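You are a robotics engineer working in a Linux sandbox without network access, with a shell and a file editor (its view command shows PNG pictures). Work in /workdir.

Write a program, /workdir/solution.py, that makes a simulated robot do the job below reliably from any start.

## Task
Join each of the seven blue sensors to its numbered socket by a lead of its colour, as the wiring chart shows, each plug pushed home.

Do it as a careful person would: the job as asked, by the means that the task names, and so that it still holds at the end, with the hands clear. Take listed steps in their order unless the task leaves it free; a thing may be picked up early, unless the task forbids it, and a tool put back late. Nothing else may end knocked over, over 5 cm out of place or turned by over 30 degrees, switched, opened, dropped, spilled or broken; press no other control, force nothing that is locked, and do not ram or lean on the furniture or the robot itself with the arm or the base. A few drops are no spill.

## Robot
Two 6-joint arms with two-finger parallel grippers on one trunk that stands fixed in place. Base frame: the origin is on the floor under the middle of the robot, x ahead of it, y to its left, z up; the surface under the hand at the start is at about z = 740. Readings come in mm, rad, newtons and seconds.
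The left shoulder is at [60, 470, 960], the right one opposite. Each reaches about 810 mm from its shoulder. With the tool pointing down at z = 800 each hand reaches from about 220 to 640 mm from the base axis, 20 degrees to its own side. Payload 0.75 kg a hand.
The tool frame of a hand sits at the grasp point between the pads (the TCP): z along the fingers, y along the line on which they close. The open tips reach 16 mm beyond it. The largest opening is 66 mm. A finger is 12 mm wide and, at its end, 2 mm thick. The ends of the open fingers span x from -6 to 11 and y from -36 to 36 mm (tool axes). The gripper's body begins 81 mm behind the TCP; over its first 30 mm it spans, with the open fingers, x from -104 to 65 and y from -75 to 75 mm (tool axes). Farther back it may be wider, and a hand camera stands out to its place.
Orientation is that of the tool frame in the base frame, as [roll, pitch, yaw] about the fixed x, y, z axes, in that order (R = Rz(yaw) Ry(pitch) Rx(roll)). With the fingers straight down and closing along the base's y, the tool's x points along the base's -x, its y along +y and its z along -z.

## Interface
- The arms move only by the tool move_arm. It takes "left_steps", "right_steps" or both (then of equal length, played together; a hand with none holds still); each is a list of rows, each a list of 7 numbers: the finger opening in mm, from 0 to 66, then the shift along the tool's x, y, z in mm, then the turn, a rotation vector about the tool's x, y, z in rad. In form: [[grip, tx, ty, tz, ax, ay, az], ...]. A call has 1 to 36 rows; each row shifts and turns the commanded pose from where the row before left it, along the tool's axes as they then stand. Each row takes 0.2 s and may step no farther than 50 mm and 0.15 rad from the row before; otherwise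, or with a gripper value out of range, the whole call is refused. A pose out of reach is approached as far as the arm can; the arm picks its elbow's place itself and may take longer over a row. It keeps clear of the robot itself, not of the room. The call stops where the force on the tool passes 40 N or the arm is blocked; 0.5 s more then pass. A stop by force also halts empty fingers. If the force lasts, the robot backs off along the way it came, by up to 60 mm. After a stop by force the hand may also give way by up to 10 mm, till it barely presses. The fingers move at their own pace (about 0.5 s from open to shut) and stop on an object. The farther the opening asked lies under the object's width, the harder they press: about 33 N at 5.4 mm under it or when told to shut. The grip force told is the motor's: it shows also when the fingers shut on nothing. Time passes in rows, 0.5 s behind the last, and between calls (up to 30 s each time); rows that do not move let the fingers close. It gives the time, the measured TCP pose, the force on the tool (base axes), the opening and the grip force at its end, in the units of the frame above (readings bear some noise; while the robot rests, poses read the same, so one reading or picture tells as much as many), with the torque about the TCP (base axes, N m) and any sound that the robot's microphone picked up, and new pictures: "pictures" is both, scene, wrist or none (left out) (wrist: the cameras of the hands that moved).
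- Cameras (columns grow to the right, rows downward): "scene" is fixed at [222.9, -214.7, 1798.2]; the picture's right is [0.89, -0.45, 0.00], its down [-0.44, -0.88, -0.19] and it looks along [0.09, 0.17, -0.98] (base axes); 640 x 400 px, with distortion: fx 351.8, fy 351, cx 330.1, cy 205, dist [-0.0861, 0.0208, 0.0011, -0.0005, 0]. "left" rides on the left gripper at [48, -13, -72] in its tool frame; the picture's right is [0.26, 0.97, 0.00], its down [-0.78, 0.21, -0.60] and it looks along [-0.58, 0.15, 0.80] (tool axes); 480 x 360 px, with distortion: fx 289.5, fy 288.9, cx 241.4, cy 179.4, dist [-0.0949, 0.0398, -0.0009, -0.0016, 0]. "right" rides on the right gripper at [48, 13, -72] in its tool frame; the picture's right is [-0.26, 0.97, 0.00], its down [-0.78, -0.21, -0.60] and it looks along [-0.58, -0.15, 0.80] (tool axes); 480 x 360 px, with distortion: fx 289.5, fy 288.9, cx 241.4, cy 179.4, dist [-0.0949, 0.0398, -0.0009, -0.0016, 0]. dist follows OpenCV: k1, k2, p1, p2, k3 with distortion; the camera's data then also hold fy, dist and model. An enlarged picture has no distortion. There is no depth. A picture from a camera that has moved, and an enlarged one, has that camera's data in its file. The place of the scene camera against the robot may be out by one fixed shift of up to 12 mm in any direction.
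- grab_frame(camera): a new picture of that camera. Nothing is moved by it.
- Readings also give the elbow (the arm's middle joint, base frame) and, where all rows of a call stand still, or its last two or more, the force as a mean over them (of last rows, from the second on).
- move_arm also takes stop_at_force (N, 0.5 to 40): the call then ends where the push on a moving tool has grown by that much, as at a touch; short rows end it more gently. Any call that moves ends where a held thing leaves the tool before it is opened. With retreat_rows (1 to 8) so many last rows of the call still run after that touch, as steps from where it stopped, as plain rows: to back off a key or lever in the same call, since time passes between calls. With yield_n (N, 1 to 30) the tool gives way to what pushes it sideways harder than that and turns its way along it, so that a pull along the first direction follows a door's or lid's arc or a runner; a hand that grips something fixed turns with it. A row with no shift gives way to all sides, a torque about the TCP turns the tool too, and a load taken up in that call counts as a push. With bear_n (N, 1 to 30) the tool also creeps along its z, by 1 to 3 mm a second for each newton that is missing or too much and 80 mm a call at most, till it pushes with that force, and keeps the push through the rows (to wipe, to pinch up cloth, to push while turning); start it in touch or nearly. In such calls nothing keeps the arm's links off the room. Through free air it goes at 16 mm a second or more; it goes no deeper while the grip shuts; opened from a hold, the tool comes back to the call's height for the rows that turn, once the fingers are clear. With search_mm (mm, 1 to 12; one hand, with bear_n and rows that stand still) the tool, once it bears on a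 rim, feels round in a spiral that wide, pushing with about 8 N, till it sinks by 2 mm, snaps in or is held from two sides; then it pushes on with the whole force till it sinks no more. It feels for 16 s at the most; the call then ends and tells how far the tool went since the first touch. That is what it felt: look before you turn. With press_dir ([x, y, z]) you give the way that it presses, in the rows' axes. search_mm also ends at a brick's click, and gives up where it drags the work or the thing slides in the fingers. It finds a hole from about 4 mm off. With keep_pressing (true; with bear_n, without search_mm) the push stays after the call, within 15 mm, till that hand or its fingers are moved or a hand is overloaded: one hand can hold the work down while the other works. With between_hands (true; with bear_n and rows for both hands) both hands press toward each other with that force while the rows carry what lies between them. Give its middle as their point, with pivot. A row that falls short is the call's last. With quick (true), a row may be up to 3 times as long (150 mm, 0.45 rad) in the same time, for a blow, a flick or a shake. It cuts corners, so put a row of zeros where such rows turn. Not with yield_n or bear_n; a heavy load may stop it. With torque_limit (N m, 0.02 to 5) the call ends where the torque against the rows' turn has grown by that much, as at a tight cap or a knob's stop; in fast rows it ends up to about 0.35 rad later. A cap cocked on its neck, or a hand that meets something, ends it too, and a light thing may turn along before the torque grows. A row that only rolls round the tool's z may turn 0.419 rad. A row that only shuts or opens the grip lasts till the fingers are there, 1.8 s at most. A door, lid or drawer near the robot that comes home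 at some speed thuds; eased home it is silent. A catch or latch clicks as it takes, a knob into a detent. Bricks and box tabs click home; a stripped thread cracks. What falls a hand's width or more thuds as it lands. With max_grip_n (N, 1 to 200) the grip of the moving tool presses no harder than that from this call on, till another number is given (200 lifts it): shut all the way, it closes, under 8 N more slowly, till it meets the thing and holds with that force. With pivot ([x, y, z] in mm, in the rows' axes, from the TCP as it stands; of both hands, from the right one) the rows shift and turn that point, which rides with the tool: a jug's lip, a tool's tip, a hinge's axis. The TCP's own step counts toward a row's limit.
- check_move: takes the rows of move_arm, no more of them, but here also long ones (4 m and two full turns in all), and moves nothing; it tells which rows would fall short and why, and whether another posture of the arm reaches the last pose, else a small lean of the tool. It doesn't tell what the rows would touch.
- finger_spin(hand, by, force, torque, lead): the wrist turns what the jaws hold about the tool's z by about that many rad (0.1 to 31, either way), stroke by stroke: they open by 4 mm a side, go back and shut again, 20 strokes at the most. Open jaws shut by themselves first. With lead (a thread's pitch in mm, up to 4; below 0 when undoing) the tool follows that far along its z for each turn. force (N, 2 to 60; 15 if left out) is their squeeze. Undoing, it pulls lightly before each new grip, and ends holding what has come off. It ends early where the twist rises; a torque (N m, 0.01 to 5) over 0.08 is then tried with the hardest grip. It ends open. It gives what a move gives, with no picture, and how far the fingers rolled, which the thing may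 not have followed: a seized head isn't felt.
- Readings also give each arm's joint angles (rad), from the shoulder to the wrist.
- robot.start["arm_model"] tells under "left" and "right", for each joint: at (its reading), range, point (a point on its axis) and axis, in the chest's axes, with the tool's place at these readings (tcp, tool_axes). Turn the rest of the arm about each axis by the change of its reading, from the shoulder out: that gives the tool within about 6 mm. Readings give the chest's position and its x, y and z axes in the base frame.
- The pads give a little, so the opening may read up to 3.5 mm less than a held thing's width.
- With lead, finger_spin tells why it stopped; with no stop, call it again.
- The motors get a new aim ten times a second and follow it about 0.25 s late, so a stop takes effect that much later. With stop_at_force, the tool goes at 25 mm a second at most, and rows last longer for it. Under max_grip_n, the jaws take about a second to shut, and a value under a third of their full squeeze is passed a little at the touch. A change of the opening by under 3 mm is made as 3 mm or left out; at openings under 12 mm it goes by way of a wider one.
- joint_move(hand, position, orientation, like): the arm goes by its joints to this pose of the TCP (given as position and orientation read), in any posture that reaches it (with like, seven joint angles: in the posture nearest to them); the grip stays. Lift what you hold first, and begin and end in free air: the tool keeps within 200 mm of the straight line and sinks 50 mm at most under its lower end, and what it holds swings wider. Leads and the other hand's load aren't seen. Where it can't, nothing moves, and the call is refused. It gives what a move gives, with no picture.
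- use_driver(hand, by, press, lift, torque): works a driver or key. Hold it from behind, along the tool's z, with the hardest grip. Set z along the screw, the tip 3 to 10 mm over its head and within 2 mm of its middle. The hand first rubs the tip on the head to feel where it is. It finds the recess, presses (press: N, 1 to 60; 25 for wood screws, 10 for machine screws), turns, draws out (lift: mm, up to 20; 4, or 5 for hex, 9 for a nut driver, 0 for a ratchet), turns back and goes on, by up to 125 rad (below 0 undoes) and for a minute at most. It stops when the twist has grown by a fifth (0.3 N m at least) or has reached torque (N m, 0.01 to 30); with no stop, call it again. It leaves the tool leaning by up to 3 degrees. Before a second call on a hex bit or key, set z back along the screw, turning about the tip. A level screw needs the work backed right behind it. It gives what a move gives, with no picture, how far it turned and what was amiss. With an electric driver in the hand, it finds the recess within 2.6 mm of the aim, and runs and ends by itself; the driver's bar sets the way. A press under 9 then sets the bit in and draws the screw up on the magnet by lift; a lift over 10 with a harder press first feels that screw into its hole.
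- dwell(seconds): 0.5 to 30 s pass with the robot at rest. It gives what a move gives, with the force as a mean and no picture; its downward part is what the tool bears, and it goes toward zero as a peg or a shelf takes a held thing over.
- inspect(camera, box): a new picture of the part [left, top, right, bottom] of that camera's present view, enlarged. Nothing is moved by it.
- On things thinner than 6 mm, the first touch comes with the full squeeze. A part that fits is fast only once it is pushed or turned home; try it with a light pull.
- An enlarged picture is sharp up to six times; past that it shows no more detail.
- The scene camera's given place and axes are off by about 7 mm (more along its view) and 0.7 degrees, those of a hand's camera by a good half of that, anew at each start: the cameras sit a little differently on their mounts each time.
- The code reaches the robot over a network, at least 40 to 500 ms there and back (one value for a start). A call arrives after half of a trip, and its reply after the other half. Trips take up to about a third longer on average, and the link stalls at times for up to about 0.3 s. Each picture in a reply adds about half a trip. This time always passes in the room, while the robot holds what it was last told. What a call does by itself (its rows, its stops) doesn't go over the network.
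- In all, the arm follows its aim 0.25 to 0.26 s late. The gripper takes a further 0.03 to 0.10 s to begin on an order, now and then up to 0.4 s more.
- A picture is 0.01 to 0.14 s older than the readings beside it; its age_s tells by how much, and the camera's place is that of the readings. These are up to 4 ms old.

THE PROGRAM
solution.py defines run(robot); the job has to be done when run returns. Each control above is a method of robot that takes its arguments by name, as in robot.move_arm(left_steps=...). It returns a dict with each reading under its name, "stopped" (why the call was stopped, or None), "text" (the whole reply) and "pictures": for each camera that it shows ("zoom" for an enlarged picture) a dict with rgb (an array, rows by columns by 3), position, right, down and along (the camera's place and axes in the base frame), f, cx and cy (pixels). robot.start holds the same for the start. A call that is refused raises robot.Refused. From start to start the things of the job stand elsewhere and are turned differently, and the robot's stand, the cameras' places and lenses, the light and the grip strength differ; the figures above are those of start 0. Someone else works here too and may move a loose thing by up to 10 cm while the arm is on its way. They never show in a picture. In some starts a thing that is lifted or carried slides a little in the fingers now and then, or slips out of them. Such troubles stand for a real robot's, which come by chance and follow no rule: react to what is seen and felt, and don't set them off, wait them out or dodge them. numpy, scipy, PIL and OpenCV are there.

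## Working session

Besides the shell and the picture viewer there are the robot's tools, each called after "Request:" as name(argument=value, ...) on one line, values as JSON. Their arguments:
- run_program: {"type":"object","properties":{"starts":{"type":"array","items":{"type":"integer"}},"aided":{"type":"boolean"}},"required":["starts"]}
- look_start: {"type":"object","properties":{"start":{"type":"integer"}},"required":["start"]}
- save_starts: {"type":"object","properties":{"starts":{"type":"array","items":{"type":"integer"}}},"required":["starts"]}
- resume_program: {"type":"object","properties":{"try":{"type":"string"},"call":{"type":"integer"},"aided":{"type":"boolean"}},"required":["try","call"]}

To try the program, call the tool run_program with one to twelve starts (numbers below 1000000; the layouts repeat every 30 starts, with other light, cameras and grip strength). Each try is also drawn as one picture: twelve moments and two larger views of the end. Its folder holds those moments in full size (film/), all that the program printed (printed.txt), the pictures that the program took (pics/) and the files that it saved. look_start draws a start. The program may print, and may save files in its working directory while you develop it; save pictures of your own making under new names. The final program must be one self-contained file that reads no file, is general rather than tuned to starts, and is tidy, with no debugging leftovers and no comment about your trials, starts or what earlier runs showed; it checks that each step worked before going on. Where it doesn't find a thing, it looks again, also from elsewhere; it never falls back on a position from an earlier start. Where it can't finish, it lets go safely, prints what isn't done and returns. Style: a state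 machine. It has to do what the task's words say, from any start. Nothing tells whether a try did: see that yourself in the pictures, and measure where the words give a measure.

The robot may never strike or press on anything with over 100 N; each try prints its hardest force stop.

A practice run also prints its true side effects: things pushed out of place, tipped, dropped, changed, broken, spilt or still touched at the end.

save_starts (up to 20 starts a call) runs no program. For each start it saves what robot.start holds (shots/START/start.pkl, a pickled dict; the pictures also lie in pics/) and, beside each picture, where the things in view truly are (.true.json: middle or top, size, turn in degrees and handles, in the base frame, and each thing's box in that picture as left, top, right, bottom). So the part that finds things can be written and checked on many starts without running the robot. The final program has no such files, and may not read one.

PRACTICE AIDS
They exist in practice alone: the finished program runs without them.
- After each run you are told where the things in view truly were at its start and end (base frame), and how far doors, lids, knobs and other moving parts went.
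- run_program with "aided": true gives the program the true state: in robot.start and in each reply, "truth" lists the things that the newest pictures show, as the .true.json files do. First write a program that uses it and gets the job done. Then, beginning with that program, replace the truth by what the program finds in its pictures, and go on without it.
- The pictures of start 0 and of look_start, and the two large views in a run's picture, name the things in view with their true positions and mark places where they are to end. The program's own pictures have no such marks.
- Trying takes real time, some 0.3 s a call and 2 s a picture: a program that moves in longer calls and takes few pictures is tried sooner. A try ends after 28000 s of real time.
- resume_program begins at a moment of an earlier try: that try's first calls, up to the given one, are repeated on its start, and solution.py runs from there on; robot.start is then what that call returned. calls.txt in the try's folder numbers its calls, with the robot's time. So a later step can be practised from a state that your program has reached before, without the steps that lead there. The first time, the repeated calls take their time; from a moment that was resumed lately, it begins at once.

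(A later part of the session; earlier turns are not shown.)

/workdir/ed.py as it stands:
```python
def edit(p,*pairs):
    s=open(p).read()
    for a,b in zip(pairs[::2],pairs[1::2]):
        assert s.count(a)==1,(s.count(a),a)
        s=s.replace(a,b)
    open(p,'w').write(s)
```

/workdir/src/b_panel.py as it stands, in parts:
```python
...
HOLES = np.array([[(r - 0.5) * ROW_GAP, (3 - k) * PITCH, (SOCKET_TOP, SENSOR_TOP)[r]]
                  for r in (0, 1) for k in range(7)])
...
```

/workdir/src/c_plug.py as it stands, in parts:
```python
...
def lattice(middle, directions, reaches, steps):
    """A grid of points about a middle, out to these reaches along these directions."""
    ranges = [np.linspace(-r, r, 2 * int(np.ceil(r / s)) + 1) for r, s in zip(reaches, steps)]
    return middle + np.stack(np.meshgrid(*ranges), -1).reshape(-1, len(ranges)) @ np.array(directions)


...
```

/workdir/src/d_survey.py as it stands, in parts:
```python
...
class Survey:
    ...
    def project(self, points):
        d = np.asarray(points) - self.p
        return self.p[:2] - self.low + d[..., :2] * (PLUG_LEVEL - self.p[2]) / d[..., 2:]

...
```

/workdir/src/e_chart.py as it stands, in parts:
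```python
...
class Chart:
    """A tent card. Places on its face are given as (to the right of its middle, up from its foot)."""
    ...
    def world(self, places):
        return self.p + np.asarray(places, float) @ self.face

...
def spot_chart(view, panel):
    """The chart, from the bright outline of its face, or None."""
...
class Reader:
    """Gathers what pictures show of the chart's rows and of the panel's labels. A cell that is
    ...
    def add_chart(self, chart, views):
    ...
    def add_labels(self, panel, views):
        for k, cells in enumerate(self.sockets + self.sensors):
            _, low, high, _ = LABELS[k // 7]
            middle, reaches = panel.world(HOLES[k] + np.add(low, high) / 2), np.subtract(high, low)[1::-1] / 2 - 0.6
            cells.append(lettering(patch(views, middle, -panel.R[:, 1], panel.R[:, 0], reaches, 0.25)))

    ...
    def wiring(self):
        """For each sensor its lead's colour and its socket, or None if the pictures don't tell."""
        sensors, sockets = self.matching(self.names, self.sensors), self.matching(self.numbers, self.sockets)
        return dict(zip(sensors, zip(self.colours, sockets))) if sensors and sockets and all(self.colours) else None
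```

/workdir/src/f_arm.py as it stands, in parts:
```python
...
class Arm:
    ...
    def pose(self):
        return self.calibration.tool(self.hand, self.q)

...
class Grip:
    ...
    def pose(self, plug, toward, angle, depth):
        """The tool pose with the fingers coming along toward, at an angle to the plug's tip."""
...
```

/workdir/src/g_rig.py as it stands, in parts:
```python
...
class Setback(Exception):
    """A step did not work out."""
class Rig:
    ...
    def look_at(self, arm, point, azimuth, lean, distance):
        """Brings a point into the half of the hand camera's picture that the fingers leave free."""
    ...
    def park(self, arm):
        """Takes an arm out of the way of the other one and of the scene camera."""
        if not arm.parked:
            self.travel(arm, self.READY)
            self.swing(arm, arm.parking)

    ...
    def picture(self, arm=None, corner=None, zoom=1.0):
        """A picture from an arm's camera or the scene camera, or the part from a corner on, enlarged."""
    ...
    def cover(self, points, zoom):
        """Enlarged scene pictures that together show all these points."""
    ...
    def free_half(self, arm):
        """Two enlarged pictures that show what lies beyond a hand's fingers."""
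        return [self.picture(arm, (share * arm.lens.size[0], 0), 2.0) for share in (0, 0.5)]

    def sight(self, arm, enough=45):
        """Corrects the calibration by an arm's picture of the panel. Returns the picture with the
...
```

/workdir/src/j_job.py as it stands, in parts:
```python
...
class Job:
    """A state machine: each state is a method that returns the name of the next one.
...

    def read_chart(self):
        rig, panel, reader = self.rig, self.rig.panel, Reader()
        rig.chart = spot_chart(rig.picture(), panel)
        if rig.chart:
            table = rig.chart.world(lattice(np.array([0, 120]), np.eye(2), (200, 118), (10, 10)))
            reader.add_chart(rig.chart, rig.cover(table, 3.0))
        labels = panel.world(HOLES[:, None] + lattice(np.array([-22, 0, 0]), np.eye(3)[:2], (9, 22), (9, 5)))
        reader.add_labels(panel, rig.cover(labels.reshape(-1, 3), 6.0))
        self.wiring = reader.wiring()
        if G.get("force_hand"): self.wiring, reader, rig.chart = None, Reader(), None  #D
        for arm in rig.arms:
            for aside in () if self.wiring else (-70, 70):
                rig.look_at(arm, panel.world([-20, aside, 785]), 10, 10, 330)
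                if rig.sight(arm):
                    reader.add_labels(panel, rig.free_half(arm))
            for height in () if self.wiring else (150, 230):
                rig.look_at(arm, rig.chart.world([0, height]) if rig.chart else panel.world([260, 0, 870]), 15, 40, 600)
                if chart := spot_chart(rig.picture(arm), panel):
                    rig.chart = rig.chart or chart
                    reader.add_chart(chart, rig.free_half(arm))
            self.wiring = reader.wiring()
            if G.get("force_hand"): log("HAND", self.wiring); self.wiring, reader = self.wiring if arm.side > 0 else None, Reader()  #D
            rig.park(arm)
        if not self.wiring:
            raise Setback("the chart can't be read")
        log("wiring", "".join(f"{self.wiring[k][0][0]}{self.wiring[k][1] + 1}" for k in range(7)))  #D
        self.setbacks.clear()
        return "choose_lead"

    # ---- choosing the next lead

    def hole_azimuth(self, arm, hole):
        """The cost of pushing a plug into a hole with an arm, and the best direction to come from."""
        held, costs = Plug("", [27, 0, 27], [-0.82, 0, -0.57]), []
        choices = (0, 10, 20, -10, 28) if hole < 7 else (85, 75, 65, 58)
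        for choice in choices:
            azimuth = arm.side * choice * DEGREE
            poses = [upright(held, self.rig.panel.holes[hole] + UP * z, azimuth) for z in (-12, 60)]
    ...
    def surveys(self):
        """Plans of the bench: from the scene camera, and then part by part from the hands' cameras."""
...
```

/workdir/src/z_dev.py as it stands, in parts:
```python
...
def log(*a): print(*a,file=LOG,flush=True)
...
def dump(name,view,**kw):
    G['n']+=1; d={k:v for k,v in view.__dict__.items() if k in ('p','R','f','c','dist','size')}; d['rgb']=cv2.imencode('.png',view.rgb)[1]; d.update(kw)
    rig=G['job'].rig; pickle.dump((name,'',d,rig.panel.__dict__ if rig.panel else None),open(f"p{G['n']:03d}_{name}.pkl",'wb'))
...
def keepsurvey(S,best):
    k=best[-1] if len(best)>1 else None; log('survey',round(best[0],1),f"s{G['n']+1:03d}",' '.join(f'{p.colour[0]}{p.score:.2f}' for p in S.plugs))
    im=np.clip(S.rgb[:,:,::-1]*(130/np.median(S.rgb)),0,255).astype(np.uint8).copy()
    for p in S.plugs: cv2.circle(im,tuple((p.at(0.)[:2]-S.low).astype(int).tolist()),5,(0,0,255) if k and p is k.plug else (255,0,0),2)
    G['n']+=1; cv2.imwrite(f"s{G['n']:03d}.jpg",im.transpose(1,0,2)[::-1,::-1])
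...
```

View /workdir/v/a.png

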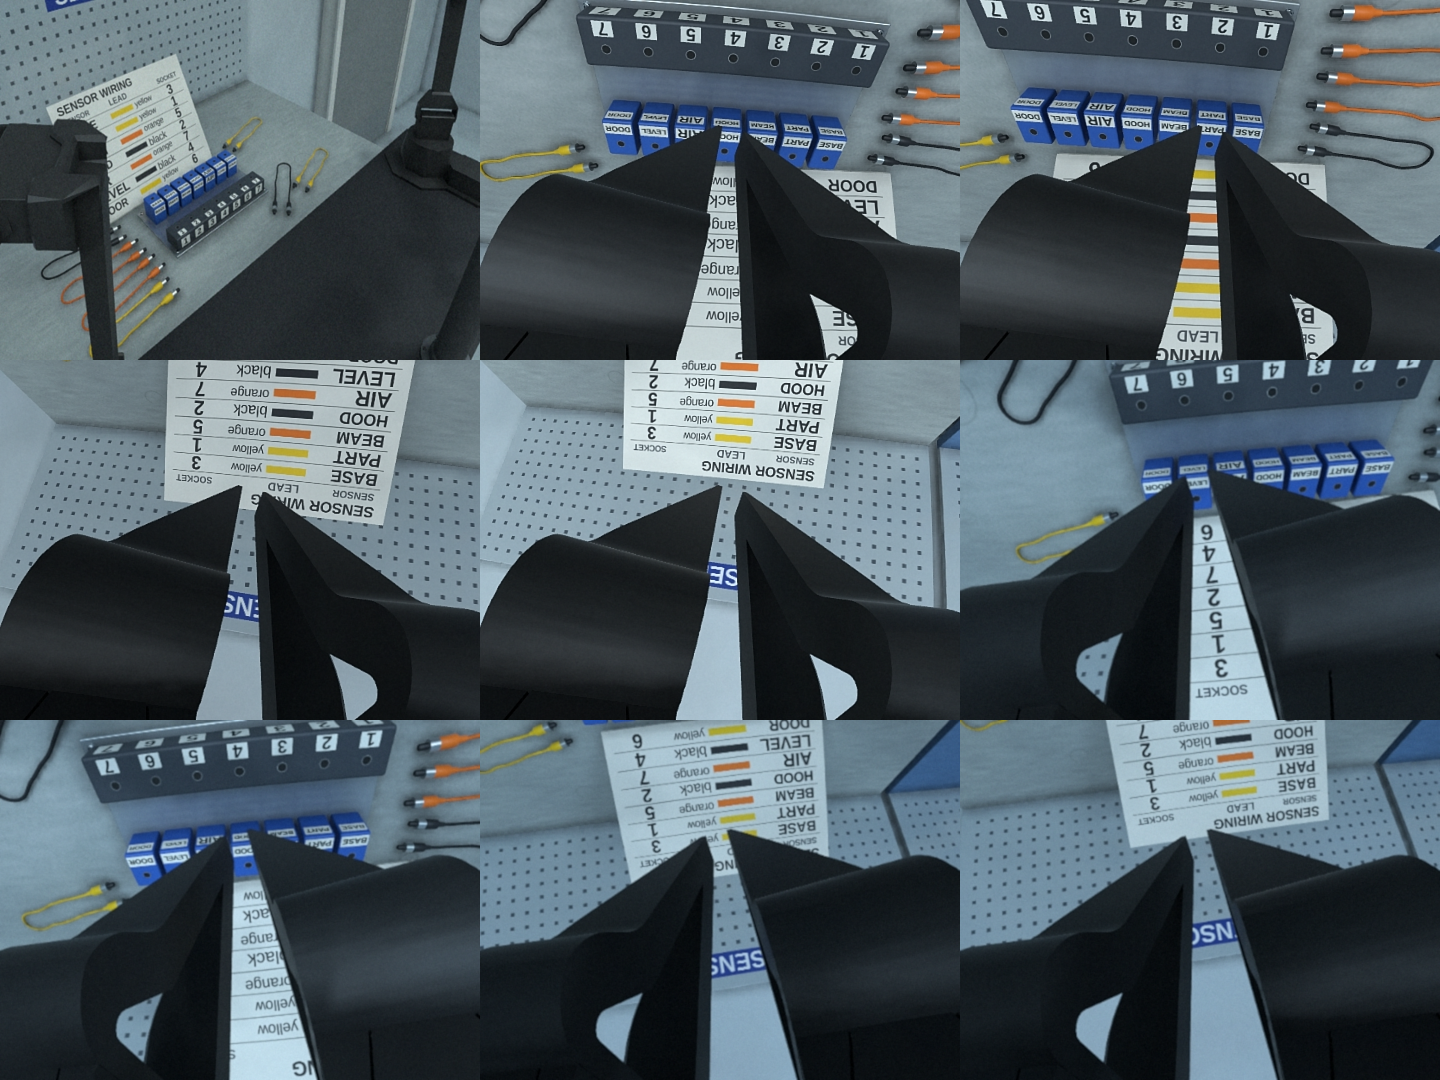

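```bash
cd /workdir && python3 - <<'E'
from ed import edit
s=open('src/j_job.py').read()
a=s.index("    def read_chart(self):"); b=s.index("    # ---- choosing the next lead")
s=s[:a]+'''    def read_chart(self):
        """What the scene camera doesn't show of the chart and the labels, the hands' cameras do."""
        rig, panel, reader = self.rig, self.rig.panel, Reader()
        rig.chart = spot_chart(rig.picture(), panel)
        if rig.chart:
            table = rig.chart.world(lattice(np.array([0, 120]), np.eye(2), (200, 118), (10, 10)))
            reader.add_chart(rig.chart, rig.cover(table, 3.0))
        labels = panel.world(HOLES[:, None] + lattice(np.array([-22, 0, 0]), np.eye(3)[:2], (9, 22), (9, 5)))
        reader.add_labels(panel, rig.cover(labels.reshape(-1, 3), 6.0))
        if G.get("force_hand"): reader, rig.chart = Reader(), None  #D
        for arm in rig.arms:
            if not reader.wiring():
                self.read_with(arm, reader)
            if G.get("force_hand"): log("HAND", reader.wiring()); reader = reader if arm.side > 0 else Reader()  #D
        self.wiring = reader.wiring()
        if not self.wiring:
            raise Setback("the chart can't be read")
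        log("wiring", "".join(f"{self.wiring[k][0][0]}{self.wiring[k][1] + 1}" for k in range(7)))  #D
        self.setbacks.clear()
        return "choose_lead"

    def read_with(self, arm, reader):
        rig, panel = self.rig, self.rig.panel
        azimuth = 15 + 10 * (len(self.setbacks) % 3)
        for x in (-50, 25):
            rig.look_at(arm, panel.world([x, 0, 785]), azimuth - 10, 10, 330)
            if rig.sight(arm):
                reader.add_labels(panel, rig.free_half(arm))
        for height in (130, 60, 200):
            point = (rig.chart or Chart(*panel.world([200, 0, 0])[:2], panel.yaw)).world([0, height])
            rig.look_at(arm, point, azimuth, 40, 600)
            if chart := spot_chart(rig.picture(arm), panel):
                rig.chart = rig.chart or chart
                reader.add_chart(chart, rig.free_half(arm))
        rig.park(arm)

'''+s[b:]
open('src/j_job.py','w').write(s)
E
grep -h "^chart" runs/049*/log.txt runs/055*1084/log.txt | head; grep -h "^panel" runs/049*/log.txt | head
cat > src/zz_x.py <<'E'
G["force_hand"]=True
Job.choose_lead=lambda self: None
_r=Job.recover
Job.recover=lambda self: None
E
./mk 0
```

```text
chart [614.1 78.0 -0.02] 0.9823780059814453
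chart [675.6 -169.0 0.08] 0.9715079665184021
chart [590.7 147.6 0.00] 0.9974148869514465
chart [625.4 -54.3 -0.07] 1.0
chart [633.3 -87.1 0.20] 1.0
chart [665.8 57.8 -0.03] 0.9529645442962646
chart [617.1 2.1 0.09] 0.9844568371772766
chart [629.6 -39.9 0.20] 1.0
chart [631.4 -38.1 0.20] 0.6417931318283081
chart [631.1 -38.4 0.21] 0.584334671497345
panel [423.0 -42.9 0.00] -0.0026273088283616615 503
panel [520.4 -48.4 0.00] -0.0023172787371135675 498
panel [424.4 45.6 0.00] -0.008615650726801196 498
panel [476.2 -12.7 0.00] -0.01147629857972881 493
panel [474.8 -9.1 0.00] 0.003506038804084468 500
panel [474.7 -33.3 0.00] 0.01259749098827232 498
panel [474.2 -86.4 0.00] 0.008074449126186758 500
panel [458.8 -85.6 0.00] -0.007126236713690734 456
2075 solution.py
```

```bash
cd /workdir && sed -i 's/Chart(\*panel.world(\[200, 0, 0\])/Chart(*panel.world([170, 0, 0])/' src/j_job.py && ./mk 0
```

```text
2075 solution.py
```

Request:
run_program(starts=[1028,127,1090,116])

```text
start 1028: the program ran to its end; ended at 109 s after 88 calls; force stops 0; side effects: none; picture: runs/056_start1028/film.png
truly, at the start (base frame, mm): yellow sensor lead middle [319.0, 356.0, 743.0]; yellow plug middle [304.0, 241.0, 747.0], turned 1.0 degrees; yellow plug middle [344.0, 242.0, 747.0], turned -177.0 degrees; yellow sensor lead middle [360.0, -368.0, 743.0]; yellow plug middle [305.0, -265.0, 747.0], turned -163.0 degrees; yellow plug middle [343.0, -253.0, 747.0], turned 19.0 degrees; orange sensor lead middle [389.0, 342.0, 743.0]; orange plug middle [382.0, 226.0, 747.0], turned 5.0 degrees; orange plug middle [422.0, 231.0, 747.0], turned -173.0 degrees; black sensor lead middle [378.0, -231.0, 743.0]; black plug middle [290.0, -155.0, 747.0], turned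 -141.0 degrees; black plug middle [321.0, -130.0, 747.0], turned 40.0 degrees; orange sensor lead middle [475.0, 351.0, 743.0]; orange plug middle [455.0, 237.0, 747.0], turned -1.0 degrees; orange plug middle [495.0, 237.0, 747.0], turned -179.0 degrees; black sensor lead middle [562.0, 363.0, 743.0]
truly, at the end (base frame, mm): yellow sensor lead middle [319.0, 356.0, 743.0]; yellow plug middle [304.0, 241.0, 747.0], turned 1.0 degrees; yellow plug middle [344.0, 242.0, 747.0], turned -177.0 degrees; yellow sensor lead middle [360.0, -368.0, 743.0]; yellow plug middle [305.0, -265.0, 747.0], turned -163.0 degrees; yellow plug middle [343.0, -253.0, 747.0], turned 19.0 degrees; orange sensor lead middle [389.0, 342.0, 743.0]; orange plug middle [382.0, 226.0, 747.0], turned 5.0 degrees; orange plug middle [422.0, 231.0, 747.0], turned -173.0 degrees; black sensor lead middle [378.0, -231.0, 743.0]; black plug middle [290.0, -155.0, 747.0], turned -141.0 degrees; black plug middle [321.0, -130.0, 747.0], turned 40.0 degrees; orange sensor lead middle [475.0, 351.0, 743.0]; orange plug middle [455.0, 237.0, 747.0], turned -1.0 degrees; orange plug middle [495.0, 237.0, 747.0], turned -179.0 degrees; black sensor lead middle [562.0, 363.0, 743.0]
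done [] t109#88 77

start 127: the program ran to its end; ended at 113 s after 86 calls; force stops 0; side effects: none; picture: runs/056_start127/film.png
truly, at the start (base frame, mm): yellow sensor lead middle [312.0, 288.0, 745.0]; yellow plug middle [273.0, 178.0, 747.0], turned 167.0 degrees; yellow plug middle [312.0, 174.0, 748.0], turned 161.0 degrees; yellow sensor lead middle [413.0, -432.0, 744.0]; yellow plug middle [340.0, -342.0, 747.0], turned -150.0 degrees; yellow plug middle [371.0, -324.0, 747.0], turned -151.0 degrees; orange sensor lead middle [304.0, 201.0, 743.0]; orange plug middle [308.0, 85.0, 747.0], turned 10.0 degrees; orange plug middle [348.0, 94.0, 747.0], turned -167.0 degrees; black sensor lead middle [453.0, -438.0, 744.0]; black plug middle [437.0, -322.0, 748.0], turned -164.0 degrees; black plug middle [477.0, -324.0, 747.0], turned 178.0 degrees; orange sensor lead middle [526.0, 272.0, 744.0]; orange plug middle [451.0, 184.0, 747.0], turned 150.0 degrees; orange plug middle [485.0, 164.0, 747.0], turned 150.0 degrees; black sensor lead middle [553.0, 266.0, 747.0]
truly, at the end (base frame, mm): yellow sensor lead middle [312.0, 288.0, 745.0]; yellow plug middle [273.0, 178.0, 747.0], turned 167.0 degrees; yellow plug middle [312.0, 174.0, 748.0], turned 161.0 degrees; yellow sensor lead middle [413.0, -432.0, 744.0]; yellow plug middle [340.0, -342.0, 747.0], turned -150.0 degrees; yellow plug middle [371.0, -324.0, 747.0], turned -151.0 degrees; orange sensor lead middle [304.0, 201.0, 743.0]; orange plug middle [308.0, 85.0, 747.0], turned 10.0 degrees; orange plug middle [348.0, 94.0, 747.0], turned -167.0 degrees; black sensor lead middle [453.0, -438.0, 744.0]; black plug middle [437.0, -322.0, 748.0], turned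 -164.0 degrees; black plug middle [477.0, -324.0, 747.0], turned 178.0 degrees; orange sensor lead middle [526.0, 272.0, 744.0]; orange plug middle [451.0, 184.0, 747.0], turned 150.0 degrees; orange plug middle [485.0, 164.0, 747.0], turned 150.0 degrees; black sensor lead middle [553.0, 266.0, 747.0]
done [] t112#86 79

start 1090: the program ran to its end; ended at 114 s after 82 calls; force stops 0; side effects: none; picture: runs/056_start1090/film.png
truly, at the start (base frame, mm): yellow sensor lead middle [276.0, 285.0, 743.0]; yellow plug middle [252.0, 171.0, 747.0], turned -3.0 degrees; yellow plug middle [293.0, 170.0, 747.0], turned 179.0 degrees; yellow sensor lead middle [319.0, -397.0, 743.0]; yellow plug middle [257.0, -297.0, 747.0], turned -160.0 degrees; yellow plug middle [294.0, -283.0, 747.0], turned 23.0 degrees; orange sensor lead middle [344.0, 238.0, 743.0]; orange plug middle [332.0, 122.0, 747.0], turned 3.0 degrees; orange plug middle [372.0, 125.0, 747.0], turned -175.0 degrees; black sensor lead middle [340.0, -477.0, 745.0]; black plug middle [375.0, -368.0, 747.0], turned 154.0 degrees; black plug middle [415.0, -385.0, 747.0], turned 150.0 degrees; orange sensor lead middle [429.0, 243.0, 743.0]; orange plug middle [407.0, 129.0, 747.0], turned -2.0 degrees; orange plug middle [447.0, 129.0, 747.0], turned 180.0 degrees; black sensor lead middle [588.0, 234.0, 743.0]
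truly, at the end (base frame, mm): yellow sensor lead middle [276.0, 285.0, 743.0]; yellow plug middle [252.0, 171.0, 747.0], turned -3.0 degrees; yellow plug middle [293.0, 170.0, 747.0], turned 179.0 degrees; yellow sensor lead middle [319.0, -397.0, 743.0]; yellow plug middle [257.0, -297.0, 747.0], turned -160.0 degrees; yellow plug middle [294.0, -283.0, 747.0], turned 23.0 degrees; orange sensor lead middle [344.0, 238.0, 743.0]; orange plug middle [332.0, 122.0, 747.0], turned 3.0 degrees; orange plug middle [372.0, 125.0, 747.0], turned -175.0 degrees; black sensor lead middle [340.0, -477.0, 745.0]; black plug middle [375.0, -368.0, 747.0], turned 154.0 degrees; black plug middle [415.0, -385.0, 747.0], turned 150.0 degrees; orange sensor lead middle [429.0, 243.0, 743.0]; orange plug middle [407.0, 129.0, 747.0], turned -2.0 degrees; orange plug middle [447.0, 129.0, 747.0], turned 180.0 degrees; black sensor lead middle [588.0, 234.0, 743.0]
done [] t114#82 78

start 116: the program ran to its end; ended at 113 s after 86 calls; force stops 0; side effects: none; picture: runs/056_start116/film.png
truly, at the start (base frame, mm): yellow sensor lead middle [348.0, 380.0, 749.0]; yellow plug middle [277.0, 293.0, 748.0], turned -31.0 degrees; yellow plug middle [308.0, 274.0, 747.0], turned -16.0 degrees; yellow sensor lead middle [315.0, -219.0, 743.0]; yellow plug middle [303.0, -104.0, 747.0], turned 175.0 degrees; yellow plug middle [343.0, -107.0, 747.0], turned -3.0 degrees; orange sensor lead middle [400.0, 350.0, 744.0]; orange plug middle [375.0, 237.0, 747.0], turned 176.0 degrees; orange plug middle [422.0, 235.0, 747.0], turned -180.0 degrees; black sensor lead middle [460.0, -348.0, 743.0]; black plug middle [402.0, -247.0, 747.0], turned -161.0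 degrees; black plug middle [440.0, -234.0, 747.0], turned 21.0 degrees; orange sensor lead middle [467.0, 356.0, 743.0]; orange plug middle [455.0, 238.0, 747.0], turned -2.0 degrees; orange plug middle [494.0, 246.0, 747.0], turned -176.0 degrees; black sensor lead middle [598.0, 340.0, 743.0]
truly, at the end (base frame, mm): yellow sensor lead middle [348.0, 380.0, 749.0]; yellow plug middle [277.0, 293.0, 748.0], turned -31.0 degrees; yellow plug middle [308.0, 274.0, 747.0], turned -16.0 degrees; yellow sensor lead middle [315.0, -219.0, 743.0]; yellow plug middle [303.0, -104.0, 747.0], turned 175.0 degrees; yellow plug middle [343.0, -107.0, 747.0], turned -3.0 degrees; orange sensor lead middle [400.0, 350.0, 744.0]; orange plug middle [375.0, 237.0, 747.0], turned 176.0 degrees; orange plug middle [422.0, 235.0, 747.0], turned -180.0 degrees; black sensor lead middle [460.0, -348.0, 743.0]; black plug middle [402.0, -247.0, 747.0], turned -161.0 degrees; black plug middle [440.0, -234.0, 747.0], turned 21.0 degrees; orange sensor lead middle [467.0, 356.0, 743.0]; orange plug middle [455.0, 238.0, 747.0], turned -2.0 degrees; orange plug middle [494.0, 246.0, 747.0], turned -176.0 degrees; black sensor lead middle [598.0, 340.0, 743.0]
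done [] t113#86 81
```

```bash
cd /workdir && for d in runs/056*; do echo $d; grep -E "^(HAND|match|chart|wiring|SETBACK)" $d/log.txt | awk '!s[$0]++' | cut -c1-150; done
```

```text
runs/056_start1028
chart [607.9 72.4 0.04] 0.7800238728523254
match [0 1 2 3 4 5 6] [0.00 0.00 0.00 0.00 0.00 0.00 0.00] 0.0
chart [607.9 72.4 0.04] 0.6472441554069519
chart [612.4 69.4 0.05] 0.6184565424919128
chart [609.7 73.9 0.03] 0.6855424046516418
match [0 1 2 3 4 5 6] [0.98 0.98 0.97 0.99 0.99 0.99 0.99] 0.6292126657194762
match [2 0 4 1 6 3 5] [0.87 1.00 0.98 0.99 1.00 0.99 0.98] 0.4901118427306018
HAND {0: ('yellow', 2), 1: ('yellow', 0), 2: ('orange', 4), 3: ('black', 1), 4: ('orange', 6), 5: ('black', 3), 6: ('yellow', 5)}
chart [606.7 73.5 0.05] 0.7072854042053223
chart [610.9 70.9 0.05] 0.6341057419776917
chart [612.9 70.5 0.07] 0.5512901544570923
match [0 1 2 3 4 5 6] [0.98 0.98 0.97 0.97 0.93 0.94 0.97] 0.6108046223154167
match [2 0 4 1 6 3 5] [0.99 0.99 0.99 1.00 1.00 1.00 0.98] 0.42621359591834396
wiring y3y1o5b2o7b4y6
runs/056_start1090
chart [613.8 -133.5 -0.33] 0.8628840446472168
match [0 1 2 3 4 5 6] [0.00 0.00 0.00 0.00 0.00 0.00 0.00] 0.0
chart [610.5 -133.5 -0.31] 0.7140398621559143
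chart [610.5 -130.1 -0.32] 0.6786866784095764
chart [609.3 -133.5 -0.32] 0.6121181845664978
match [0 1 2 3 4 5 6] [0.96 0.98 0.98 0.99 0.99 0.98 0.97] 0.6324774669788894
match [2 0 4 1 6 3 5] [0.98 0.99 0.99 0.99 0.99 0.99 0.95] 0.4363247146067186
HAND {0: ('yellow', 2), 1: ('yellow', 0), 2: ('orange', 4), 3: ('black', 1), 4: ('orange', 6), 5: ('black', 3), 6: ('yellow', 5)}
chart [615.3 -133.1 -0.31] 0.6608567833900452
chart [609.0 -133.5 -0.32] 0.6588773131370544
chart [609.3 -132.0 -0.32] 0.5601375102996826
match [0 1 2 3 4 5 6] [0.84 0.99 0.99 0.97 0.97 0.96 0.98] 0.648660263578348
match [2 0 4 1 6 3 5] [0.98 0.99 0.98 1.00 1.00 0.99 0.55] 0.2344377226857074
wiring y3y1o5b2o7b4y6
runs/056_start116
chart [625.5 -54.3 -0.07] 1.0
match [0 1 2 3 4 5 6] [0.00 0.00 0.00 0.00 0.00 0.00 0.00] 0.0
chart [627.2 -56.6 -0.08] 0.6707973480224609
chart [622.2 -56.6 -0.08] 0.6728224754333496
chart [622.5 -52.8 -0.08] 0.6326445937156677
match [0 1 2 3 4 5 6] [0.96 0.99 0.98 0.95 0.99 0.97 0.98] 0.6273716468957247
match [2 0 4 1 6 3 5] [0.98 0.99 0.97 0.98 0.99 0.99 0.88] 0.249255788311191
HAND {0: ('yellow', 2), 1: ('yellow', 0), 2: ('orange', 4), 3: ('black', 1), 4: ('orange', 6), 5: ('black', 3), 6: ('yellow', 5)}
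chart [623.7 -55.1 -0.07] 0.8121048808097839
chart [624.0 -54.7 -0.07] 0.6940262317657471
chart [627.2 -56.2 -0.06] 0.6783490180969238
match [0 1 2 3 4 5 6] [0.97 0.95 0.95 0.95 0.99 0.81 0.91] 0.6319456794886159
match [2 0 4 1 6 3 5] [0.99 1.00 0.99 0.98 1.00 0.98 0.89] 0.3515200678879965
wiring y3y1o5b2o7b4y6
runs/056_start127
chart [629.4 -39.8 0.20] 1.0
match [0 1 2 3 4 5 6] [0.00 0.00 0.00 0.00 0.00 0.00 0.00] 0.0
chart [628.2 -39.5 0.21] 0.817000150680542
chart [629.4 -36.8 0.19] 0.7045113444328308
chart [628.2 -35.0 0.18] 0.649613082408905
match [0 1 2 3 4 5 6] [0.97 0.99 0.98 0.98 0.99 0.98 0.97] 0.6179209630243294
match [2 0 4 1 6 3 5] [0.75 1.00 0.99 0.99 0.99 0.99 0.97] 0.4393303877423147
HAND {0: ('yellow', 2), 1: ('yellow', 0), 2: ('orange', 4), 3: ('black', 1), 4: ('orange', 6), 5: ('black', 3), 6: ('yellow', 5)}
chart [626.4 -46.6 0.26] 0.5162527561187744
chart [626.4 -39.8 0.20] 0.5641800761222839
chart [629.4 -41.3 0.23] 0.5574671626091003
match [0 1 2 3 4 5 6] [0.95 0.96 0.96 0.95 0.97 0.95 0.96] 0.5999644653468611
match [2 0 4 1 6 3 5] [0.98 0.99 0.98 0.99 0.99 0.98 0.98] 0.42864950670428237
wiring y3y1o5b2o7b4y6
```

```bash
cd /workdir && python3 - <<'E'
from ed import edit
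s=open('src/j_job.py').read()
s=''.join(l for l in s.splitlines(True) if 'force_hand' not in l)
open('src/j_job.py','w').write(s)
edit('src/g_rig.py','''        """Two enlarged pictures that show what lies beyond a hand's fingers."""
        return [self.picture(arm, (share * arm.lens.size[0], 0), 2.0) for share in (0, 0.5)]
''','''        """Two enlarged pictures that show what lies beyond a hand's fingers, with these painted out."""
        views = [self.picture(arm, (share * arm.lens.size[0], 0), 2.0) for share in (0, 0.5)]
        for view in views:
            tips = view.project(arm.pose[0] + 22 * arm.pose[1][:, 2])
            wedge = tips + [[-50, 0], [50, 0], [600, 230], [-600, 230]]
            view.rgb = cv2.fillConvexPoly(view.rgb.copy(), wedge.astype(np.int32), arm.light.tolist())
            dump("f", view)  #D
        return views
''')
E
cat > src/zz_x.py <<'E'
def _cl(self):
    rig=self.rig
    for S in self.surveys():
        keepsurvey(S,(0,))
    return None
Job.choose_lead=_cl
E
./mk 0; cat t19.py | head -30
```

```text
2081 solution.py
from dev import *
import os
ims=[]
for a in sys.argv[2:]:
    s,ns=a.split(':')
    for n in ns.split(','):
        v=lv(glob.glob(f'runs/{sys.argv[1]}_start{s}/p{int(n):03d}_*.pkl')[0])
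        k=int(os.environ.get("W",316))/v.size[0]; im=cv2.resize(v.rgb[:,:,::-1],None,fx=k,fy=k,interpolation=cv2.INTER_AREA)
        if hasattr(v,'guess'): drawplug(im,v,mkplug(v.best or v.guess),k,(0,0,255) if v.best else (255,0,255))
        cv2.putText(im,f'{s} {n} '+(f'{v.best[3]:.2f}' if getattr(v,'best',None) else ''),(4,16),0,.5,(0,255,0),2); ims.append(im)
sheet(ims,"v/a.png",int(os.environ.get("C",6)))
```

Request:
run_program(starts=[1028,1084])

```text
start 1028: the program ran to its end; ended at 176 s after 102 calls; force stops 0; side effects: none; picture: runs/057_start1028/film.png
truly, at the start (base frame, mm): yellow sensor lead middle [319.0, 356.0, 743.0]; yellow plug middle [304.0, 241.0, 747.0], turned 1.0 degrees; yellow plug middle [344.0, 242.0, 747.0], turned -177.0 degrees; yellow sensor lead middle [360.0, -368.0, 743.0]; yellow plug middle [305.0, -265.0, 747.0], turned -163.0 degrees; yellow plug middle [343.0, -253.0, 747.0], turned 19.0 degrees; orange sensor lead middle [389.0, 342.0, 743.0]; orange plug middle [382.0, 226.0, 747.0], turned 5.0 degrees; orange plug middle [422.0, 231.0, 747.0], turned -173.0 degrees; black sensor lead middle [378.0, -231.0, 743.0]; black plug middle [290.0, -155.0, 747.0], turned -141.0 degrees; black plug middle [321.0, -130.0, 747.0], turned 40.0 degrees; orange sensor lead middle [475.0, 351.0, 743.0]; orange plug middle [455.0, 237.0, 747.0], turned -1.0 degrees; orange plug middle [495.0, 237.0, 747.0], turned -179.0 degrees; black sensor lead middle [562.0, 363.0, 743.0]
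truly, at the end (base frame, mm): yellow sensor lead middle [319.0, 356.0, 743.0]; yellow plug middle [304.0, 241.0, 747.0], turned 1.0 degrees; yellow plug middle [344.0, 242.0, 747.0], turned -177.0 degrees; yellow sensor lead middle [360.0, -368.0, 743.0]; yellow plug middle [305.0, -265.0, 747.0], turned -163.0 degrees; yellow plug middle [343.0, -253.0, 747.0], turned 19.0 degrees; orange sensor lead middle [389.0, 342.0, 743.0]; orange plug middle [382.0, 226.0, 747.0], turned 5.0 degrees; orange plug middle [422.0, 231.0, 747.0], turned -173.0 degrees; black sensor lead middle [378.0, -231.0, 743.0]; black plug middle [290.0, -155.0, 747.0], turned -141.0 degrees; black plug middle [321.0, -130.0, 747.0], turned 40.0 degrees; orange sensor lead middle [475.0, 351.0, 743.0]; orange plug middle [455.0, 237.0, 747.0], turned -1.0 degrees; orange plug middle [495.0, 237.0, 747.0], turned -179.0 degrees; black sensor lead middle [562.0, 363.0, 743.0]
done [] t175#102 159

start 1084: the program ran to its end; ended at 150 s after 69 calls; force stops 0; side effects: none; picture: runs/057_start1084/film.png
truly, at the start (base frame, mm): yellow sensor lead middle [332.0, 199.0, 745.0]; yellow plug middle [311.0, 88.0, 747.0], turned -3.0 degrees; yellow plug middle [351.0, 86.0, 747.0], turned 177.0 degrees; yellow sensor lead middle [243.0, -283.0, 741.0]; yellow plug middle [282.0, -173.0, 747.0], turned -30.0 degrees; yellow plug middle [316.0, -194.0, 747.0], turned -31.0 degrees; orange sensor lead middle [300.0, 277.0, 743.0]; orange plug middle [313.0, 162.0, 747.0], turned 12.0 degrees; orange plug middle [352.0, 173.0, 747.0], turned 15.0 degrees; black sensor lead middle [387.0, -450.0, 743.0]; black plug middle [361.0, -337.0, 747.0], turned -178.0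 degrees; black plug middle [401.0, -335.0, 747.0], turned 4.0 degrees; orange sensor lead middle [460.0, 327.0, 743.0]; orange plug middle [449.0, 212.0, 747.0], turned 4.0 degrees; orange plug middle [489.0, 215.0, 747.0], turned -175.0 degrees; black sensor lead middle [561.0, 323.0, 743.0]
truly, at the end (base frame, mm): yellow sensor lead middle [332.0, 199.0, 745.0]; yellow plug middle [311.0, 88.0, 747.0], turned -3.0 degrees; yellow plug middle [351.0, 86.0, 747.0], turned 177.0 degrees; yellow sensor lead middle [243.0, -283.0, 741.0]; yellow plug middle [282.0, -173.0, 747.0], turned -30.0 degrees; yellow plug middle [316.0, -194.0, 747.0], turned -31.0 degrees; orange sensor lead middle [300.0, 277.0, 743.0]; orange plug middle [313.0, 162.0, 747.0], turned 12.0 degrees; orange plug middle [352.0, 173.0, 747.0], turned 15.0 degrees; black sensor lead middle [387.0, -450.0, 743.0]; black plug middle [361.0, -337.0, 747.0], turned -178.0 degrees; black plug middle [401.0, -335.0, 747.0], turned 4.0 degrees; orange sensor lead middle [460.0, 327.0, 743.0]; orange plug middle [449.0, 212.0, 747.0], turned 4.0 degrees; orange plug middle [489.0, 215.0, 747.0], turned -175.0 degrees; black sensor lead middle [561.0, 323.0, 743.0]
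done [] t150#69 131
```

```bash
cd /workdir && grep -hE "^(survey|wiring|SETBACK)" runs/057*/log.txt | cut -c1-170; ls runs/057_start1084 | tr '\n' ' '; cat sv.py
```

```text
wiring y3y1o5b2o7b4y6
survey 0 s011 o0.89 o0.89 o0.89 y0.87 o0.87 y0.85 y0.82 y0.81 y0.74 y0.74 b0.63 b0.62 b0.60 b0.55 b0.47 b0.47 b0.41 b0.40
survey 0 s014 y0.90 y0.89 o0.61 y0.43 b0.42 b0.40 b0.34 b0.33
survey 0 s017 y0.94 y0.93 o0.90 o0.89 o0.86 b0.46 b0.45 b0.36 b0.36
survey 0 s020 o0.91 o0.90 o0.88 b0.84 b0.66 b0.59 b0.57 b0.53 b0.49 b0.48 b0.45 b0.44 b0.40 b0.39 b0.38
survey 0 s023 o0.95 b0.89 b0.88 b0.58 b0.56 b0.43
survey 0 s026 b0.90 y0.90 b0.85 b0.47
survey 0 s029 y0.92 y0.92 b0.41 b0.37
survey 0 s032 b0.37
survey 0 s035 y0.89 y0.85
wiring y3y1o5b2o7b4y6
survey 0 s001 y0.88 y0.85 y0.76 b0.75 o0.73 o0.72 b0.70 y0.69 o0.69 o0.68 y0.67 y0.65 b0.63 b0.59 b0.58 b0.47 b0.47 b0.44 b0.42 b0.39 b0.38 b0.37
survey 0 s004 o0.92 o0.91 y0.89 y0.88 b0.40 b0.39 b0.39 b0.33
survey 0 s007 o0.94 o0.92 y0.89 y0.88 o0.61 b0.55 b0.45 b0.36 b0.36 b0.34
survey 0 s010 o0.87 o0.86 b0.85 b0.56 b0.41 b0.36 b0.36
survey 0 s013 o0.90 b0.87 b0.86 b0.48 b0.47
survey 0 s016 y0.91 y0.88
survey 0 s019 y0.90 b0.88 b0.85 b0.42
survey 0 s022 b0.88 b0.87 y0.86 y0.64 b0.48 b0.39 b0.34
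survey 0 s025 y0.89 y0.86 b0.50
c0000_find_panel.ck c0006_calibrate.ck c0032_read_chart.ck c0035_choose_lead.ck calls.txt film film.png log.txt p002_f.pkl p003_f.pkl p005_f.pkl p006_f.pkl p008_f.pkl p009_f.pkl p011_f.pkl p012_f.pkl p014_f.pkl p015_f.pkl p017_f.pkl p018_f.pkl p020_f.pkl p021_f.pkl p023_f.pkl p024_f.pkl p026_s.pkl pics printed.txt s001.jpg s004.jpg s007.jpg s010.jpg s013.jpg s016.jpg s019.jpg s022.jpg s025.jpg solution.py from dev import *
# sv.py RUN S:n,n ...  survey pictures
import os
ims=[]
for a in sys.argv[2:]:
    s,ns=a.split(':')
    for n in ns.split(','):
        f=sorted(glob.glob(f'runs/{sys.argv[1]}_start{s}/s[0-9]*.jpg'))[int(n)]
        im=cv2.imread(f)[40:-20,40:-40]; k=float(os.environ.get('K',.62)); im=cv2.resize(im,None,fx=k,fy=k,interpolation=cv2.INTER_AREA); cv2.putText(im,f'{s} {f[-8:-4]}',(4,16),0,.5,(0,255,0),2); ims.append(im)
sheet(ims,'v/a.png',int(os.environ.get('C',3))); print('ok')
```

```bash
cd /workdir && K=.6 C=3 python3 sv.py 057 1028:0,1,2,3,4,5 1084:0,2,3
```

```text
ok
```

View /workdir/v/a.png

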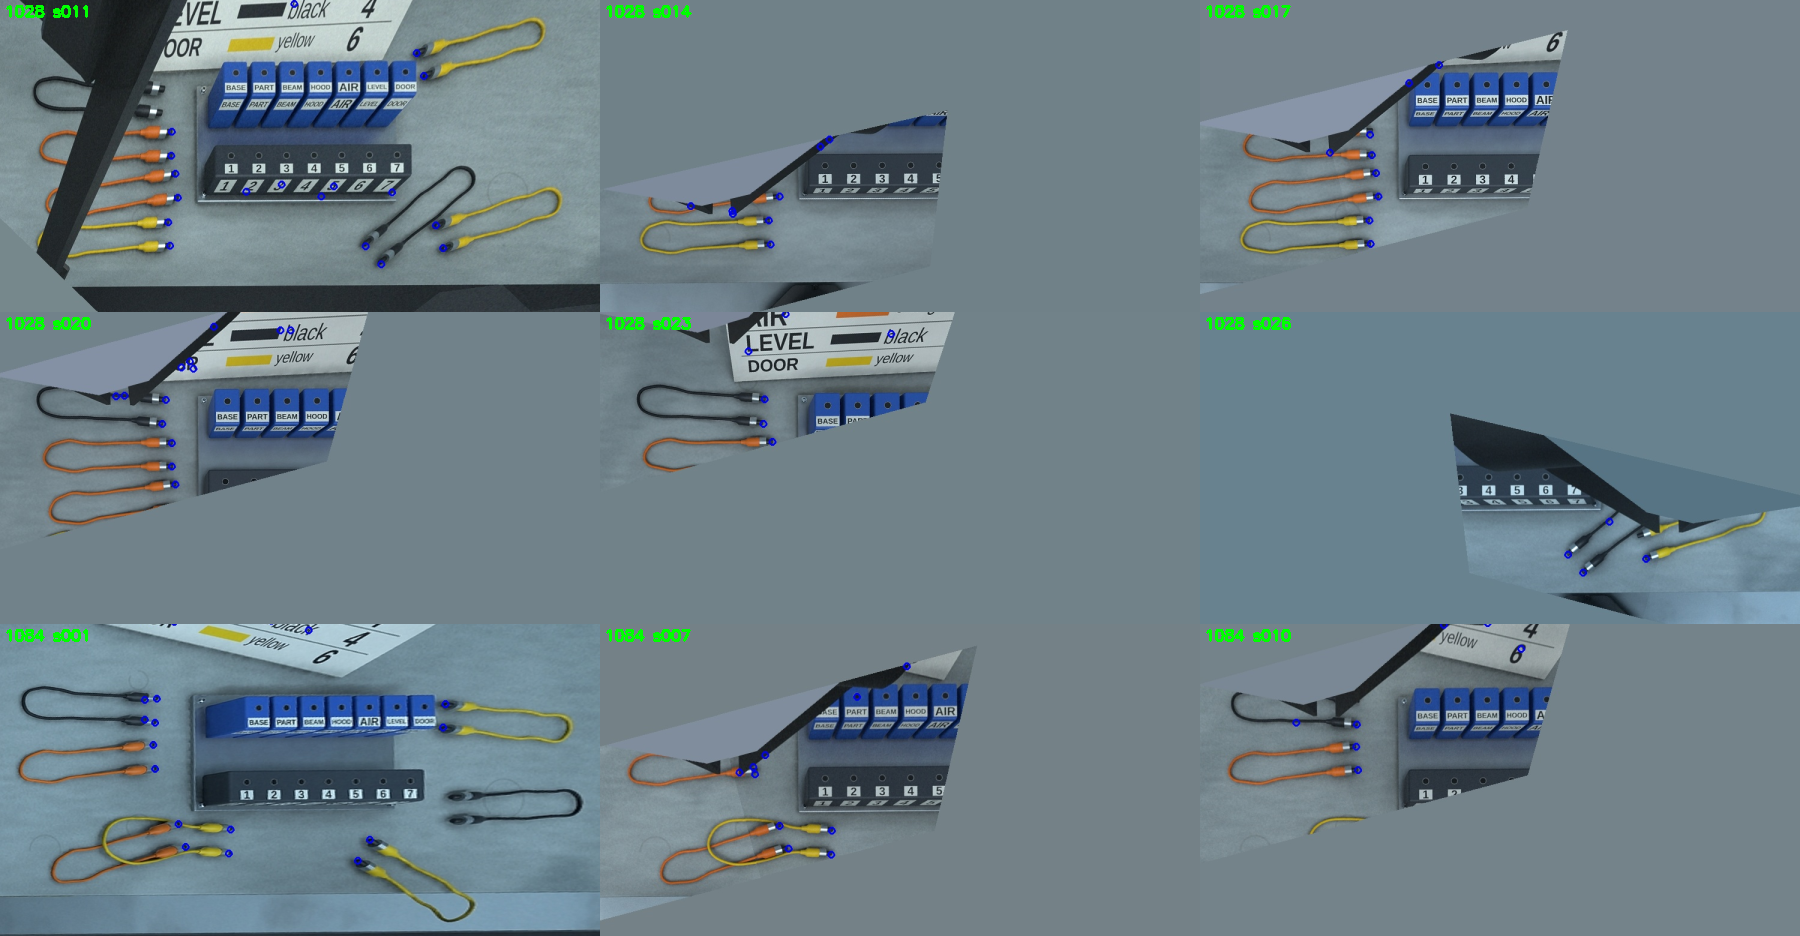

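```bash
cd /workdir && python3 - <<'E'
from ed import edit
edit('src/g_rig.py','''            tips = view.project(arm.pose[0] + 22 * arm.pose[1][:, 2])
            wedge = tips + [[-50, 0], [50, 0], [600, 230], [-600, 230]]
''','''            tips = view.project(arm.pose[0] + 16 * arm.pose[1][:, 2])
            wedge = tips + [[-60, -50], [60, -50], [600, 170], [-600, 170]]
''','''            dump("f", view)  #D
''','')
E
rm src/zz_x.py; ./mk 0; cp -r src old/src057
```

```text
2074 solution.py
```

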